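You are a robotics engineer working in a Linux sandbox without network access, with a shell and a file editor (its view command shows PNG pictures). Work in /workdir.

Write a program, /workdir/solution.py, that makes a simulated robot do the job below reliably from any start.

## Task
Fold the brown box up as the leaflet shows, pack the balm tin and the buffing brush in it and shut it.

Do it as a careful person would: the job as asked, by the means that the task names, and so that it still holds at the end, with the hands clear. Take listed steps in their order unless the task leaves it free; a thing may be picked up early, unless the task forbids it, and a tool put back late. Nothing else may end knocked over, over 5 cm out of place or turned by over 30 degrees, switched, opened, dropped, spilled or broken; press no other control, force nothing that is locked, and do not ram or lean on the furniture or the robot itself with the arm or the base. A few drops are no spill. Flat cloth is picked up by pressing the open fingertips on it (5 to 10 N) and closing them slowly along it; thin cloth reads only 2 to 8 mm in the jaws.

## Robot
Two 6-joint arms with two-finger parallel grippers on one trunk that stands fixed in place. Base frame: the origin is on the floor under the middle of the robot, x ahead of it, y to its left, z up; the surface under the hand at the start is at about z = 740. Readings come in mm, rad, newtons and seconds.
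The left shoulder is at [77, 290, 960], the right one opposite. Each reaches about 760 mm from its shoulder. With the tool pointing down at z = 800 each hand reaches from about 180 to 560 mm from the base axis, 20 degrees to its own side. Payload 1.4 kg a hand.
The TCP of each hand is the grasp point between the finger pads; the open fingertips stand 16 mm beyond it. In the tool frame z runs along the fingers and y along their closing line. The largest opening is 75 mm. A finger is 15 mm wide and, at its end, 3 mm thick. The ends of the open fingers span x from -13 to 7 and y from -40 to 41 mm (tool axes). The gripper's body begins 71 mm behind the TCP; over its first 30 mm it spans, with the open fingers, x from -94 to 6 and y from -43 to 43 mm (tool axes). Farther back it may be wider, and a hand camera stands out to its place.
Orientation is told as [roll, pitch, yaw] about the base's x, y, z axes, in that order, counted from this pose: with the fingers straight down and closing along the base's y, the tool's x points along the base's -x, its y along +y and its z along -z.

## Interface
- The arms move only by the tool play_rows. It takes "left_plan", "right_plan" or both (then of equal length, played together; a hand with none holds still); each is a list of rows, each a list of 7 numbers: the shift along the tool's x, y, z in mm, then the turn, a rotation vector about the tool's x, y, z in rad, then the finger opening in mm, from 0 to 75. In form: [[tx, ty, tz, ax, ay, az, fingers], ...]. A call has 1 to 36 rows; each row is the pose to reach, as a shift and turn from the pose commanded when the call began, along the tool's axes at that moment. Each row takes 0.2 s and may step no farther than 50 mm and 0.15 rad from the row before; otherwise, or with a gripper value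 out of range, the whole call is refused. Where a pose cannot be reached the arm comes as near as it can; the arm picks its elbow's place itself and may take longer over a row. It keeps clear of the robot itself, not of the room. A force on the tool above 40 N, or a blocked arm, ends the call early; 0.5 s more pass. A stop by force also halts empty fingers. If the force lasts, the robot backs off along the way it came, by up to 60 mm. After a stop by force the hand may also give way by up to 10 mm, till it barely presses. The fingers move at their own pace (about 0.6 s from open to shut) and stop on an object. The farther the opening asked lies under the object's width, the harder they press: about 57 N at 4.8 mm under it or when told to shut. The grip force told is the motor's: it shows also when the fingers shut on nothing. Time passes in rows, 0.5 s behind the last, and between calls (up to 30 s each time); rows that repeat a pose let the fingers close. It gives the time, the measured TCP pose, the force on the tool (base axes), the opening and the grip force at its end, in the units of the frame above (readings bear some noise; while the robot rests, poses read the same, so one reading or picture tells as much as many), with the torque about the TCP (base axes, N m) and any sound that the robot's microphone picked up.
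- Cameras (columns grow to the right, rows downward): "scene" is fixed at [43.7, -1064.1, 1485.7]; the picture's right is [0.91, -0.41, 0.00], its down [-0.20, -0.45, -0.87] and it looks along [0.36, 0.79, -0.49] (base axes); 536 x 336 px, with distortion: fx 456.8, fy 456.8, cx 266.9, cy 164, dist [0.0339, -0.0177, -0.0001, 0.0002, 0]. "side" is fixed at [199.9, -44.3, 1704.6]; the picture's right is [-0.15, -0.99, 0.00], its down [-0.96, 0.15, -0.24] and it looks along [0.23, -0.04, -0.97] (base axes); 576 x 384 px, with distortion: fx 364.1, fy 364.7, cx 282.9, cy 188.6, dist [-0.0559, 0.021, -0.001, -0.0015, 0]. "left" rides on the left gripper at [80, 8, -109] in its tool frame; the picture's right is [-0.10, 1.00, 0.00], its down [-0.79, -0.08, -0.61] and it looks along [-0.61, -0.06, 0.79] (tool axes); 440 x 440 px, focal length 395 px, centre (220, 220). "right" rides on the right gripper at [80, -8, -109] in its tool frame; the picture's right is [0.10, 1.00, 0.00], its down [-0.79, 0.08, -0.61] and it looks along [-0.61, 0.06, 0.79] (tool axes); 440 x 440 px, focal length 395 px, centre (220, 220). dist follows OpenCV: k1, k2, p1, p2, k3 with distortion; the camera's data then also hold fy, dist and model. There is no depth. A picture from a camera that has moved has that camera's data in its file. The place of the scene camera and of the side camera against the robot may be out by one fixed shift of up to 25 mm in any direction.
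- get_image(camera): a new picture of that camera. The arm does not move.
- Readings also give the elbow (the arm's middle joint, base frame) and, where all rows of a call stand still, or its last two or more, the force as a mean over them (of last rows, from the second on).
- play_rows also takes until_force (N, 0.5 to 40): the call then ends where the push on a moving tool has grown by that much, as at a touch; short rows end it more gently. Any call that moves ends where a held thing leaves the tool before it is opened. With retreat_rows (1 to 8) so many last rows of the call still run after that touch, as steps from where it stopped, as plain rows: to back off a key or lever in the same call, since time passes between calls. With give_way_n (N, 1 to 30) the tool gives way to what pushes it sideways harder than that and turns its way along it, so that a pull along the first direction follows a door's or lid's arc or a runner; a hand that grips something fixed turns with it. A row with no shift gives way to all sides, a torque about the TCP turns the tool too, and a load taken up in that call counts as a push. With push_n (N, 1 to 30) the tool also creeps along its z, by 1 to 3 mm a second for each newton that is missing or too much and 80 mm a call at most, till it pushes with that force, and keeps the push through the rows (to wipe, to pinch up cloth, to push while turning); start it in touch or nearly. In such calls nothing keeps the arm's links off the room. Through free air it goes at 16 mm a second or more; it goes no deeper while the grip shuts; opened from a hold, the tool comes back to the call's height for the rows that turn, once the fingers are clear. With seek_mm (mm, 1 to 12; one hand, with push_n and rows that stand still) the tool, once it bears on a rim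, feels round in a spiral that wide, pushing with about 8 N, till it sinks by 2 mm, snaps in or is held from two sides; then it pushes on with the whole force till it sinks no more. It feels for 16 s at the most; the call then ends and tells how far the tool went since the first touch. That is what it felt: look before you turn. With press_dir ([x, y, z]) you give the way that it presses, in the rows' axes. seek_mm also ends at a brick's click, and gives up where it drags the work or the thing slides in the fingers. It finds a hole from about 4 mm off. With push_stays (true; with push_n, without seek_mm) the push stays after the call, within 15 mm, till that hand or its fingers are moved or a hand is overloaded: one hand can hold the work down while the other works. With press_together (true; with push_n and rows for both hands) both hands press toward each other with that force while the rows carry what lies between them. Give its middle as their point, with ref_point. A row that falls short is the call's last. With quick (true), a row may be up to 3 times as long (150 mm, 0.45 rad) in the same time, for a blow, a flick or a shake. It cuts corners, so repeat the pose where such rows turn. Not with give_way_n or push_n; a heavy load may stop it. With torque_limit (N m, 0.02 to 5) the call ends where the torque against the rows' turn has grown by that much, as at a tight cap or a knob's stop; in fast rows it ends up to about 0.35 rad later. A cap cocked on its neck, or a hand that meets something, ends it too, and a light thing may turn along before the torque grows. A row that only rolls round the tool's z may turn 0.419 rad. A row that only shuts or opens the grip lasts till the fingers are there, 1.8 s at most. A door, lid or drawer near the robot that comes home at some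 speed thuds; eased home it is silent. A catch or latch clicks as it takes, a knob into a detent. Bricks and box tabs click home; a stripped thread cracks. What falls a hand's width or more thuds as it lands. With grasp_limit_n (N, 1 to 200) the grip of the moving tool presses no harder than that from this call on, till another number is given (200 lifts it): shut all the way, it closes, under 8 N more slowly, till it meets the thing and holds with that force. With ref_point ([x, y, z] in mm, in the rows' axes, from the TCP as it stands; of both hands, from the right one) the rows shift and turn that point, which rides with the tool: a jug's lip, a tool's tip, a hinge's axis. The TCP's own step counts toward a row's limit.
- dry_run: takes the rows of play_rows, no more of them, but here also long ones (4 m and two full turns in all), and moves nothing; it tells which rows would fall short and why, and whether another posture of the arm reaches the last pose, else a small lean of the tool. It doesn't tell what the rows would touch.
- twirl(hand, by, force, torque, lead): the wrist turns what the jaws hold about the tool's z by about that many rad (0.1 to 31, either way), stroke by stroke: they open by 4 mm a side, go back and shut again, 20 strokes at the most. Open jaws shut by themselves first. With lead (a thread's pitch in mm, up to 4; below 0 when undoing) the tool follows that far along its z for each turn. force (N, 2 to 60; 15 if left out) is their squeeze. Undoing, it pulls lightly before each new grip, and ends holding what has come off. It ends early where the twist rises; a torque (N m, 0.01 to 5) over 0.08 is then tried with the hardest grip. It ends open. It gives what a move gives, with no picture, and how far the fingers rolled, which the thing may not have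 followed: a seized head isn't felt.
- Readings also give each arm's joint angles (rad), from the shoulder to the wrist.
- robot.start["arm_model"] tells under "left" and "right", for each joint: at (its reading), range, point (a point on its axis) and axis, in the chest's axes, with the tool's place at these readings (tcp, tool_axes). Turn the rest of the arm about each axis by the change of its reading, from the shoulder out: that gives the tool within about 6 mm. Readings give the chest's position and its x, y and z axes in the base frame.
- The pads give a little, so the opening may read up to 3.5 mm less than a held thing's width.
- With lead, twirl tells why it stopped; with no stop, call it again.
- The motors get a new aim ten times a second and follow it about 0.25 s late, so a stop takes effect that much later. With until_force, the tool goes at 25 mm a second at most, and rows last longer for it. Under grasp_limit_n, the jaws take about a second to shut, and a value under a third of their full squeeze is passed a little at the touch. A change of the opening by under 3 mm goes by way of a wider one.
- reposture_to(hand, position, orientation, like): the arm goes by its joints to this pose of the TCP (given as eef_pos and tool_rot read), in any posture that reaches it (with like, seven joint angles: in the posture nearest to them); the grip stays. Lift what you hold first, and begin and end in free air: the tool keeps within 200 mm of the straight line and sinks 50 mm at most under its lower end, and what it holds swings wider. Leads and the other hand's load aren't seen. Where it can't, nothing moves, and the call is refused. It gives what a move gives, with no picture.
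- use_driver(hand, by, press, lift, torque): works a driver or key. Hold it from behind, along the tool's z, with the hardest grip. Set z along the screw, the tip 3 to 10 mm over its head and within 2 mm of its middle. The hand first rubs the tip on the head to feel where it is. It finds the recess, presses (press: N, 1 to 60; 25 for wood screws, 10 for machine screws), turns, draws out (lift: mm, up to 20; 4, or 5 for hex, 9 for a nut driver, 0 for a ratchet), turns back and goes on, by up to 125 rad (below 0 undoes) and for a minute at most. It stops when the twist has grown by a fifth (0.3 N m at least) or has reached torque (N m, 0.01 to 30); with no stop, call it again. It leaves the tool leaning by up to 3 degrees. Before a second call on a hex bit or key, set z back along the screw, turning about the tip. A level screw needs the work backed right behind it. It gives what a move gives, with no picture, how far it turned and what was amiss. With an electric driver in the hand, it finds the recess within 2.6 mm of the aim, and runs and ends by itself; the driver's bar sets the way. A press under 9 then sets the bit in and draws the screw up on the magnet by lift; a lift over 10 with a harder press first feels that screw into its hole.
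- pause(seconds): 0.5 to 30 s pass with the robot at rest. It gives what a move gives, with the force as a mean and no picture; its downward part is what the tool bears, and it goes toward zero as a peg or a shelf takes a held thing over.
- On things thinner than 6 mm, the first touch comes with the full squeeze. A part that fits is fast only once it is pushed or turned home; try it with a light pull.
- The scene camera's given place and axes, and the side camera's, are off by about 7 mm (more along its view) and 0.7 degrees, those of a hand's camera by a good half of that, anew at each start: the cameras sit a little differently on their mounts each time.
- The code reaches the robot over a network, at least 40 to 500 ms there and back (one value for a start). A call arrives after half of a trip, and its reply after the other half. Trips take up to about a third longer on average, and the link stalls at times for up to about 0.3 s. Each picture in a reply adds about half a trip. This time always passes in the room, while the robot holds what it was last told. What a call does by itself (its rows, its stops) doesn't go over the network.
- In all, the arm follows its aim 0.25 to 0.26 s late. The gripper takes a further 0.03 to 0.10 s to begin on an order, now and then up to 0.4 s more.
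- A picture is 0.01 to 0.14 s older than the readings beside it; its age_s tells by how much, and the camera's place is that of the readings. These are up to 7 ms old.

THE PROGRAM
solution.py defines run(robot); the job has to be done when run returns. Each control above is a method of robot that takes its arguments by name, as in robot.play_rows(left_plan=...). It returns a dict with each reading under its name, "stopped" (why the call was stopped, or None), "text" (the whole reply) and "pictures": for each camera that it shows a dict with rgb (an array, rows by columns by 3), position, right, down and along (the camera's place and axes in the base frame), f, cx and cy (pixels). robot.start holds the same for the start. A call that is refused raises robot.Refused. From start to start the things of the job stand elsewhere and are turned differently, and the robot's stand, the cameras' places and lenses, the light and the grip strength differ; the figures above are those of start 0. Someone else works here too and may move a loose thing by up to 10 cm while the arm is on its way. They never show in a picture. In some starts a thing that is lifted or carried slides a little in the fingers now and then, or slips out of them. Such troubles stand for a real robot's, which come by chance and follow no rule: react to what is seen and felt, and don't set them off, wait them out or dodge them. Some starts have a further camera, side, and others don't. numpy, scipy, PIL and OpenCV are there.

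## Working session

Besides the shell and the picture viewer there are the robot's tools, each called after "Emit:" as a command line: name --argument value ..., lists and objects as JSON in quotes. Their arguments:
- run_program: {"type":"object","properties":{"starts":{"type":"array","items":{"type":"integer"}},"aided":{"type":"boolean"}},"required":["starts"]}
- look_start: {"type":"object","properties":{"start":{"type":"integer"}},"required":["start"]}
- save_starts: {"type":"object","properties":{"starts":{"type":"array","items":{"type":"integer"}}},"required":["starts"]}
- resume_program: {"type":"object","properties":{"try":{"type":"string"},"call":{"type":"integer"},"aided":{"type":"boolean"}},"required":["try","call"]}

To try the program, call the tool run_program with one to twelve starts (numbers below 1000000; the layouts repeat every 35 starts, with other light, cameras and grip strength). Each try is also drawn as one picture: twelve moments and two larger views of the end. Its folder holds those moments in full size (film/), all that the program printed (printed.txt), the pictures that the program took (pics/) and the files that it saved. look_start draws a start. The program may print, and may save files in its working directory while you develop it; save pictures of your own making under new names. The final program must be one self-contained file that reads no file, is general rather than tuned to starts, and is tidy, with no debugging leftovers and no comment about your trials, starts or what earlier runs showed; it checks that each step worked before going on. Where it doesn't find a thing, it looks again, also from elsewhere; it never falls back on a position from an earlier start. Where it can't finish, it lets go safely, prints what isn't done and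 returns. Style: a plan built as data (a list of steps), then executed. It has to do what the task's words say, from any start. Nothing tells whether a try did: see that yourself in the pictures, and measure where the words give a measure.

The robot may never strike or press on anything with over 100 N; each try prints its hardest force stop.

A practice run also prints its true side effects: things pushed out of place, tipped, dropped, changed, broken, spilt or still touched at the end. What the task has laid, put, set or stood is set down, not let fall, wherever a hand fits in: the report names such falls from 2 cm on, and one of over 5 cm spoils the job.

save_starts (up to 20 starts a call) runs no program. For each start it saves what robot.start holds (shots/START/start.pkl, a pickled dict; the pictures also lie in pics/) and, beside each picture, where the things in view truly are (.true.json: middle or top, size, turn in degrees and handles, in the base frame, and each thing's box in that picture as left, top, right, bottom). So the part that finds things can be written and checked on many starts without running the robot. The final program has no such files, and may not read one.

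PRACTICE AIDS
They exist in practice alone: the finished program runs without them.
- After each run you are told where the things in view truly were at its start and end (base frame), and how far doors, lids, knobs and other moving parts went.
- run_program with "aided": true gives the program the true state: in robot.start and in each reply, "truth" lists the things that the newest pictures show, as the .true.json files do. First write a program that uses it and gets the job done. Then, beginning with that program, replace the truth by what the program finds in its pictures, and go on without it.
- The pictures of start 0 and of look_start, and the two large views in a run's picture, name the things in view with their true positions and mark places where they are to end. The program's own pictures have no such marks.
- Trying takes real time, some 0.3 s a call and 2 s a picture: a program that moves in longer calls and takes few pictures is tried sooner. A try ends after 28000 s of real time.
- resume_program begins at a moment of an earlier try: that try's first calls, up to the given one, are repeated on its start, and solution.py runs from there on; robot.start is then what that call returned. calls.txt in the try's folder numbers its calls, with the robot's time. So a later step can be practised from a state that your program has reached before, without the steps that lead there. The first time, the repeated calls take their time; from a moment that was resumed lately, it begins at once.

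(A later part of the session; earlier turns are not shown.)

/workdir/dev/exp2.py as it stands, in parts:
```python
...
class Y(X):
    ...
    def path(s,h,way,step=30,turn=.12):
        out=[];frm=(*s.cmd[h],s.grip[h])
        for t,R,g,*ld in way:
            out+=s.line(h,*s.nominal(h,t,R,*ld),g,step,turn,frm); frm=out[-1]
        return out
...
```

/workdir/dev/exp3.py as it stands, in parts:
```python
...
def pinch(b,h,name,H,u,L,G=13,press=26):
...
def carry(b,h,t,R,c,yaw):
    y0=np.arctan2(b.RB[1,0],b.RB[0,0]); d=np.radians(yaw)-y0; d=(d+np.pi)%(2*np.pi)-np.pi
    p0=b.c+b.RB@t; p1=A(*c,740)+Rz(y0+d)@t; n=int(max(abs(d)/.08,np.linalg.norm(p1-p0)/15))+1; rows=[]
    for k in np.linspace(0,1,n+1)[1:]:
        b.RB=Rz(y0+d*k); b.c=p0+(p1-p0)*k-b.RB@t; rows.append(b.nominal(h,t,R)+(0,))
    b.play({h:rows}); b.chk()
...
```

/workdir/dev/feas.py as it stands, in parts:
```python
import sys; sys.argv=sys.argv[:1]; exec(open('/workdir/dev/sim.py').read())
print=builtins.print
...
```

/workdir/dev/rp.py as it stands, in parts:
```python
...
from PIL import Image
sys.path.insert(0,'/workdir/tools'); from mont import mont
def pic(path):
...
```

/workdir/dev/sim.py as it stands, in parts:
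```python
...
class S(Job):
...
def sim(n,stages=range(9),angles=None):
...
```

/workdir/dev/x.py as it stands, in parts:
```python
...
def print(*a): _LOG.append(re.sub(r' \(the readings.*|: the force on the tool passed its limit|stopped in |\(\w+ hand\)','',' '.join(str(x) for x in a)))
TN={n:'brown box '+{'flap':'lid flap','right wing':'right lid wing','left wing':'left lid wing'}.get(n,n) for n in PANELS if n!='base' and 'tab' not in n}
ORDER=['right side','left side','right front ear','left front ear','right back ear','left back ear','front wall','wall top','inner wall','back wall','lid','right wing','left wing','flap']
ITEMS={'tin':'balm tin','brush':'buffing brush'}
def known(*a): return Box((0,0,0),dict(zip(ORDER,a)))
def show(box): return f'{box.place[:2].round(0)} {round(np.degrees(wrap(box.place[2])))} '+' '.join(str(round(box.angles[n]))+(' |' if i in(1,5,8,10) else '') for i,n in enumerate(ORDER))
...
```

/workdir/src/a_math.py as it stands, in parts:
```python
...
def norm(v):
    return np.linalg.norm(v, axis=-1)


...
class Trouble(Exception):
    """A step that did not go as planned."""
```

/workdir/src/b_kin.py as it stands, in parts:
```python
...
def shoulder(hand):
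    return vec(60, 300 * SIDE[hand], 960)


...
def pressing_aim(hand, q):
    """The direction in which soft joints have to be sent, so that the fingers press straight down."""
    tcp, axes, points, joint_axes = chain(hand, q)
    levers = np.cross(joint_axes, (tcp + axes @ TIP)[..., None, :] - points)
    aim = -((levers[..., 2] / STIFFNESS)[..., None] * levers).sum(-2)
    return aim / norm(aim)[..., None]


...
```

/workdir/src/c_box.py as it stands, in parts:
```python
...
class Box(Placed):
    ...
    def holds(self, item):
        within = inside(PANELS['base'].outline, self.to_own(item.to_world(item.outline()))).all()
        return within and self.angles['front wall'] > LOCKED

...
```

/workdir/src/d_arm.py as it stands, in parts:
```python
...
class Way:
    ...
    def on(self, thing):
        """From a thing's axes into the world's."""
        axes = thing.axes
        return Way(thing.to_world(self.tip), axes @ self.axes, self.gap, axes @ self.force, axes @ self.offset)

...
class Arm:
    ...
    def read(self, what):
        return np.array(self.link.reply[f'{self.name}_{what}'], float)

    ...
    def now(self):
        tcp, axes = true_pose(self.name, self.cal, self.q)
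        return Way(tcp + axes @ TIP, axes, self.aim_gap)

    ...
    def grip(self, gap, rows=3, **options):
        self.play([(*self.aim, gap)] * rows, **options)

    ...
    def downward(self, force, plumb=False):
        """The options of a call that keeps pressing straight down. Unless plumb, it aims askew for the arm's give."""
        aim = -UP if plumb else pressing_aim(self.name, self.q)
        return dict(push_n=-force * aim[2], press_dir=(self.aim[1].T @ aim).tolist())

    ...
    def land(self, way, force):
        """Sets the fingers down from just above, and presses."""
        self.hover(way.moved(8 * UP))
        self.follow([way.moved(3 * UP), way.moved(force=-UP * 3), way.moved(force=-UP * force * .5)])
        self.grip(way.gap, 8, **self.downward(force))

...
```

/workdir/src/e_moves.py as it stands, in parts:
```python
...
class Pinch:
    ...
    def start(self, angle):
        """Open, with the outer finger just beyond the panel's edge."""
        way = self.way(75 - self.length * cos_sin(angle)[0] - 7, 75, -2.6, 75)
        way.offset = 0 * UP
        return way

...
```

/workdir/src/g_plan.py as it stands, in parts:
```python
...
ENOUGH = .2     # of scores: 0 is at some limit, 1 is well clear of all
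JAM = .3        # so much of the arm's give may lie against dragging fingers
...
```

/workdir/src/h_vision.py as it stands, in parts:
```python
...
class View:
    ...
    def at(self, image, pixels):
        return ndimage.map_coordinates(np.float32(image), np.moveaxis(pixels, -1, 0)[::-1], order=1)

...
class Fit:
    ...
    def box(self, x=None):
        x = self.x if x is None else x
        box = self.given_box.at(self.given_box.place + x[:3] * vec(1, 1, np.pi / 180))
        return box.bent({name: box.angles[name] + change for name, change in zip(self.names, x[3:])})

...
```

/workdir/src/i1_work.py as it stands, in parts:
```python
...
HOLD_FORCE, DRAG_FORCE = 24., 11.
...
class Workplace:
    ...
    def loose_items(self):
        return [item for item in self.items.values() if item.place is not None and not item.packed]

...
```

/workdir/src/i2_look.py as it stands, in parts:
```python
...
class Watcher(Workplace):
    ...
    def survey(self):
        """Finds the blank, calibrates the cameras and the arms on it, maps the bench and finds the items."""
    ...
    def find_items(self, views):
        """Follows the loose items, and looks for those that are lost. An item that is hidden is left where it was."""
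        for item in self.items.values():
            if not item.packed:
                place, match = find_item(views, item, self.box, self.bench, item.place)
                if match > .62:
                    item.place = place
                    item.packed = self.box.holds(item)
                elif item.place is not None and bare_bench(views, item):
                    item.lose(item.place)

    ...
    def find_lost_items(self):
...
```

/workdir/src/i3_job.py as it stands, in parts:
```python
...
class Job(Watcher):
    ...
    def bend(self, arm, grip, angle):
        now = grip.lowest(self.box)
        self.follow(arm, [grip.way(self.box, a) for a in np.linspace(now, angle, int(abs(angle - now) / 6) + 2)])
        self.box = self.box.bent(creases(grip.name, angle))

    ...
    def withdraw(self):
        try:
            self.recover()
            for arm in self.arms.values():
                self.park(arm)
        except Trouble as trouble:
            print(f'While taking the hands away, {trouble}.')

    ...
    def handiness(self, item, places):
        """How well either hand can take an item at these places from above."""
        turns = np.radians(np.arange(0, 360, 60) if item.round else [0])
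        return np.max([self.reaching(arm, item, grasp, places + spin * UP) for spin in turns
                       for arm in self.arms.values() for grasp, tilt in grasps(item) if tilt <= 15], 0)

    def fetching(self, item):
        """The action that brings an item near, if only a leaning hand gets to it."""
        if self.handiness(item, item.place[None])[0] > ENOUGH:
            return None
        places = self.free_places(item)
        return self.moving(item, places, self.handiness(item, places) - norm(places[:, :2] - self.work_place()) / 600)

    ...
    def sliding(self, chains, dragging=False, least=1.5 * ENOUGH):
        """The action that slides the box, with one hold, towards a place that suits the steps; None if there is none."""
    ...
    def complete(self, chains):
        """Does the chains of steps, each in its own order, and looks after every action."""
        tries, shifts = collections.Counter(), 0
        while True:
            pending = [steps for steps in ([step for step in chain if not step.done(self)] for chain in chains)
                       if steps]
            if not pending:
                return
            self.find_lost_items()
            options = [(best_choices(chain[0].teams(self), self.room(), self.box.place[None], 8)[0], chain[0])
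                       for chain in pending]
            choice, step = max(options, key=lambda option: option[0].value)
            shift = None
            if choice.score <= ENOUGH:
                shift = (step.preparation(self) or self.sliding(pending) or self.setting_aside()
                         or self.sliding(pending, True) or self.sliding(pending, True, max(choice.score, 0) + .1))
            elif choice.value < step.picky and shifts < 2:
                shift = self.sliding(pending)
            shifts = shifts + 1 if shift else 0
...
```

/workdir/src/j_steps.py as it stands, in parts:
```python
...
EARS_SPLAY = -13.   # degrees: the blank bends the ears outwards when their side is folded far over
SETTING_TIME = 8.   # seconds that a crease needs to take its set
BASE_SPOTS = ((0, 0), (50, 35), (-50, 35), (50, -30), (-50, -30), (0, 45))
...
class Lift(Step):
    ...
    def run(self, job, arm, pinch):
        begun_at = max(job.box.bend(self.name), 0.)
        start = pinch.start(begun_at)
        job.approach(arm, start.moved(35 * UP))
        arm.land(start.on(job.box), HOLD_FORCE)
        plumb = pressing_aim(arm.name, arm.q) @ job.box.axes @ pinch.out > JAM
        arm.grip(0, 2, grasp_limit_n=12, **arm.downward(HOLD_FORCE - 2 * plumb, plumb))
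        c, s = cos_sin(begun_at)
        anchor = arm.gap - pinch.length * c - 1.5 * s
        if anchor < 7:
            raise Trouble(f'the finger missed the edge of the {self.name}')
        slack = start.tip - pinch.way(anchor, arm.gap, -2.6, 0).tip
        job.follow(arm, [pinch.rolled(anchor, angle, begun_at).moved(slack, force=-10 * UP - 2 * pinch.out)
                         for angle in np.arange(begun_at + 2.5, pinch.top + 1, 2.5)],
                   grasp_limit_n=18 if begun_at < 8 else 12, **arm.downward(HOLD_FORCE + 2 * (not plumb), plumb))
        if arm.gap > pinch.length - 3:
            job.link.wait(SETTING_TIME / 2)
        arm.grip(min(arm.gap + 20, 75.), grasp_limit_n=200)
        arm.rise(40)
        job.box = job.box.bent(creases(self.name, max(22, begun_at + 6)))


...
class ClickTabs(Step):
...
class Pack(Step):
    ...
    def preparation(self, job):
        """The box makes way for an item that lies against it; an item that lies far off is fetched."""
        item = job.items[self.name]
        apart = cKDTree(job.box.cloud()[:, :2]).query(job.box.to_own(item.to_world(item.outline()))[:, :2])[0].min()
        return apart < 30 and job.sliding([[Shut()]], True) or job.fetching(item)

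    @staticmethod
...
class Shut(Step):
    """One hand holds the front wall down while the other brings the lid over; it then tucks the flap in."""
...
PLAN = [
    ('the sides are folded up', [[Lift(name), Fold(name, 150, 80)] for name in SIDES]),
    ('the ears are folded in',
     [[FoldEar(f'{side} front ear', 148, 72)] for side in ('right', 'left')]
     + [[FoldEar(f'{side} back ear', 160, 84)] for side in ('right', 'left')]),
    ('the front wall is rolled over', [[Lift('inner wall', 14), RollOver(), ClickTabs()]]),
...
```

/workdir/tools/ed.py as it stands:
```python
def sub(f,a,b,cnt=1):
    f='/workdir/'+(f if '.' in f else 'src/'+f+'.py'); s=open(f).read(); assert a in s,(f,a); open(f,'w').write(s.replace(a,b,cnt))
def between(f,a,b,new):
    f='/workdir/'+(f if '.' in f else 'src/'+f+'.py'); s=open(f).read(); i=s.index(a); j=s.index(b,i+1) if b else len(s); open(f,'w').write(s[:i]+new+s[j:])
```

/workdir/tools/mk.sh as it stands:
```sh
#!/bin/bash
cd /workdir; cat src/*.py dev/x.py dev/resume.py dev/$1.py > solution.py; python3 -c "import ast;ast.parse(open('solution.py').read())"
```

```bash
cd /workdir; cat runs/090*/log.txt
```

```text
resumed 088_start59:485 [ 612. -181.] 105 89 89 | 90 88 88 93 | 88 84 95 | 0 0 | 1 0 0
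24 12 F 24.5 23.7 24.6 gap 65.2 65.4 wing 1 mv [3. 0.]
19 12 F 19.3 17.3 26.3 gap 66.4 66.4 wing 1 mv [2. 0.]
15 12 F 15.4 15.9 25.2 gap 64.5 64.5 wing 1 mv [2. 0.]
24 7.5 F 24.2 STOP 69.3
19 7.5 F 19.5 18.7 25.6 gap 65.5 65.5 wing 1 mv [3. 0.]
24 12 F 25.2 STOP 68.2
19 12 F 19.5 18.6 23.7 gap 66.2 66.2 wing 1 mv [2. 0.]
15 12 F 16.4 14.9 24.4 gap 62.0 62.0 wing 1 mv [2. 0.]
24 7.5 F 25.5 23.7 24.9 gap 65.9 65.8 wing 1 mv [3. 0.]
19 7.5 F 20.3 19.6 23.2 gap 64.2 64.2 wing 1 mv [3. 0.]
end t 1318.1 cpu 1
```

```bash
cd /workdir && export OMP_NUM_THREADS=1 OPENBLAS_NUM_THREADS=1; cat > /tmp/p5.py <<'E'
import sys; sys.path.insert(0,'/workdir/tools')
from ed import *
sub('j_steps','''        arm.land(start.on(job.box), HOLD_FORCE)
        plumb = pressing_aim(arm.name, arm.q) @ job.box.axes @ pinch.out > JAM
        arm.grip(0, 2, grasp_limit_n=12, **arm.downward(HOLD_FORCE - 2 * plumb, plumb))
''','''        stiff = norm((arm.now().tip - shoulder(arm.name))[:2]) < STIFF_REACH
        arm.land(start.on(job.box), HOLD_FORCE - 5 * stiff)
        plumb = pressing_aim(arm.name, arm.q) @ job.box.axes @ pinch.out > JAM
        arm.grip(0, 2, grasp_limit_n=12, **arm.downward(HOLD_FORCE - max(5 * stiff, 2 * plumb), plumb))
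        if stiff:
            arm.grip(0, 5, **arm.downward(HOLD_FORCE - 2 * plumb, plumb))
''')
sub('j_steps','''SETTING_TIME = 8.''','''STIFF_REACH = 420.  # nearer to its shoulder an arm is so stiff that fingers jam which shut while they press hard
SETTING_TIME = 8.''')
sub('i2_look','''                    item.place = place
                    item.packed = self.box.holds(item)
''','''                    item.place = place
''')
sub('i3_job','''        while True:
            pending =''','''        while True:
            self.find_lost_items()
            for item in self.loose_items():     # one that has fallen into the box is set down anew, if it can be
                item.packed = self.box.holds(item) and self.handiness(item, item.place[None])[0] <= ENOUGH
            pending =''')
sub('i3_job','''                return
            self.find_lost_items()
''','''                return
''')
sub('j_steps','''        return apart < 30 and job.sliding([[Shut()]], True) or job.fetching(item)
''','''        return apart < 30 and not job.box.holds(item) and job.sliding([[Shut()]], True) or job.fetching(item)
''')
E
python3 /tmp/p5.py; cat dev/sim.py; cat > dev/f4.py <<'E'
def main(j,L,R):
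    rng=np.random.default_rng(int(abs(sum(j.link.reply['left_eef_pos']))*10)); todo=[n for n in j.items if rng.random()<.45][:1]; carry=j.carry_to
    def carry_to(place):
        arm,item,grasp,origin=j.carried
        if item.name in todo and j.box.holds(item.at(place)):
            todo.clear(); f=rng.uniform(.15,.95); d=place-origin; d[2]=0; print('DROP',item.name,round(f,2))
            try: carry(origin+f*d)
            except Trouble as t: print('no way',t); return carry(place)
            arm.grip(item.size[1]+8,2); arm.grip(0); raise Trouble('forced drop')
        carry(place)
    j.carry_to=carry_to
    j.survey()
    for title,chains in PLAN: j.complete(chains)
    j.withdraw()
E
```

```text
"""kinematic dry run of the plan: perfect arms, the box does what the steps expect"""
import sys,pickle,glob
exec(''.join(open(f).read() for f in sorted(glob.glob('/workdir/src/*.py'))+['/workdir/dev/x.py']))
import builtins
LAY=pickle.load(open('/workdir/dev/layouts.pkl','rb')); ROOMS=pickle.load(open('/workdir/dev/rooms.pkl','rb'))
class Fake:
    class Refused(Exception): pass
    def __init__(s,n):
        s.start=pickle.load(open(f'/workdir/shots/{n}/start.pkl','rb')); s.r=dict(s.start); s.r['stopped']=None; s.r['text']=''; s.n=0; s.job=None
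    def pause(s,seconds): s.n+=1; s.r['time']+=seconds; return s.r
    def play_rows(s,**k):
        s.n+=1
        for h in SIDE:
            if h+'_plan' in k:
                P=np.array(k[h+'_plan']); p=np.array(s.r[h+'_eef_pos']); R=Rotation.from_euler('xyz',s.r[h+'_tool_rot']).as_matrix()@HAND_DOWN
                pp=p+P[:,:3]@R.T; RR=R@turn(P[:,3:6]); q=solve(h,pp,RR)
                if joint_room(q).min()<-.02: print('   ROW OUT OF RANGE',h,joint_room(q).min().round(2))
                s.r[h+'_joint angles']=np.insert(q[-1],2,0); s.r[h+'_eef_pos']=pp[-1]; s.r[h+'_tool_rot']=Rotation.from_matrix(RR[-1]@HAND_DOWN.T).as_euler('xyz'); g=P[-1,6]; old=s.r[h+'_finger_gap']
                s.r[h+'_finger_gap']=g if g>0 else 62 if k.get('grasp_limit_n') in(12,18) else s.packing or 2.; s.r['time']+=.2*len(P)+.6
        return s.r
class S(Job):
    def look(s,watched=()):
        s.link.robot.packing=False; s.guesses=()
        if 'inner wall' in watched and s.box.bend('inner wall')>150: s.link.clicks+=2
        print(f'  look t{s.link.reply["time"]:.0f} c{time.process_time()-s.t0:.0f}',show(s.box))
    def glance(s,arm): pass
    def glance_at(s,arm,item): s.link.robot.packing=item.size[1]
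    def see_packed(s,*a): pass
    def glance_at_box(s,arm): pass
    def recover(s):
        if 'each other' not in _LOG[-1]: raise SystemError(_LOG[-1])
def sim(n,stages=range(9),angles=None):
    f=Fake(n); f.packing=False; j=S(f); xe,yl,c,yaw,tin,br,by=LAY[n]; j.t0=time.process_time()
    j.bench=Room(*ROOMS[n]); j.mapped=True; j.box=Box((*c[:2],np.radians(yaw)),angles); j.items['tin'].place=vec(*tin[:2],0); j.items['brush'].place=vec(*br[:2],np.radians(by))
    _LOG.clear(); ok='ok'
    if stages:
        for a in j.arms.values(): j.park(a)
    try:
        for k,(title,chains) in enumerate(PLAN):
            if k in stages: j.complete(chains)
    except (Trouble,SystemError) as e: ok=str(e); pickle.dump((j.box.place,j.box.angles,{k:(i.place,i.packed) for k,i in j.items.items()}),open(f'/tmp/fail{n}.pkl','wb'))
    return j,ok
def load(n):
    j,_=sim(n,()); p,a,it=pickle.load(open(f'/tmp/fail{n}.pkl','rb')); j.box=Box(p,a)
    for k,(pl,pk) in it.items(): j.items[k].place,j.items[k].packed=pl,pk
    return j
def fromrun(run,k=-1):
    n=int(run.split('start')[1]); j,_=sim(n%35,()); T=pickle.load(open(f'/workdir/runs/{run}/store.pkl','rb')); r=[r for r in T['records'] if r['kind']=='look' and (k<0 or r['call']<k)][-1]
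    j.bench=Room(*T['room']); j.box=Box(*r['got'][1:]); j.link.clicks=r['after'][4]
    for h,a in j.arms.items(): a.cal=T['cal'][h]
    for nm,(_,p,pk) in r['after'][2].items(): j.items[nm].place,j.items[nm].packed=p,pk
    return j
def plot(j,extra=None):
    im=np.zeros((400,500,3),np.uint8); P=lambda p:(int(250-p[1]*.4),int(390-p[0]*.4)); r=j.room()
    for m,c in((r.top,(60,90,40)),(r.low,(0,0,160)),(r.tall,(200,200,200))):
        for p in CELLS[m]: cv2.circle(im,P(p),2,c,-1)
    for p in j.box.to_world(j.box.cloud()): cv2.circle(im,P(p),1,(90,170,220),-1)
    for h in SIDE: cv2.circle(im,P(shoulder(h)),12,(255,255,255),1); cv2.circle(im,P(shoulder(h)),192,(90,90,90),1)
    for p in extra if extra is not None else (): cv2.circle(im,P(p),1,(255,255,0),-1)
    return im
if __name__=='__main__':
    for n in map(int,[a for a in sys.argv[1:] if a!='-v']):
        j,ok=sim(n); open(f'/tmp/sim{n}.txt','w').write('\n'.join(_LOG))
        if '-v' in sys.argv: builtins.print('\n'.join(_LOG))
        builtins.print(n,ok,'slides',sum(l.startswith('slide') for l in _LOG),'asides',sum(l.startswith('set the') for l in _LOG),show(j.box)[:18],'calls',j.link.robot.n,'cpu',round(time.process_time()-j.t0),flush=True)
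```

```bash
cd /workdir && export OMP_NUM_THREADS=1 OPENBLAS_NUM_THREADS=1; python3 - <<'E'
s=open('/workdir/dev/sim.py').read()
s=s.replace("        if 'inner wall' in watched and s.box.bend('inner wall')>150: s.link.clicks+=2\n","")
s=s.replace("class S(Job):","_press=ClickTabs.press\ndef _p(job,arm,way): _press(job,arm,way); job.link.clicks=2\nClickTabs.press=staticmethod(_p)\nclass S(Job):")
open('/workdir/dev/sim.py','w').write(s)
E
(python3 dev/sim.py 28 > /tmp/s1.txt 2>&1 &) ; python3 dev/sim.py 31; sleep 3; cat /tmp/s1.txt; rm -rf old/src_091; cp -r src old/src_091; : > dev/resume.py; tools/mk.sh f4
```

```text
31 While about to lift the right side off the table: the finger missed the edge of the right side. slides 0 asides 0 [ 422. -185.] -177 calls 17 cpu 1
28 While about to lift the right side off the table: the finger missed the edge of the right side. slides 0 asides 0 [ 418. -280.] 171  calls 17 cpu 1
```

```bash
cd /workdir && export OMP_NUM_THREADS=1 OPENBLAS_NUM_THREADS=1; sed -i "s/62 if k.get('grasp_limit_n') in(12,18) else/62 if (k.get('grasp_limit_n') in(12,18) and ('push_n' in k)) or (old==62 and 'push_n' in k) else/" dev/sim.py; (python3 dev/sim.py 28 > /tmp/s1.txt 2>&1 &) ; python3 dev/sim.py 31; sleep 8; cat /tmp/s1.txt
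```

```text
31 ok slides 7 asides 0 [373.  17.] 173 86 calls 333 cpu 81
```

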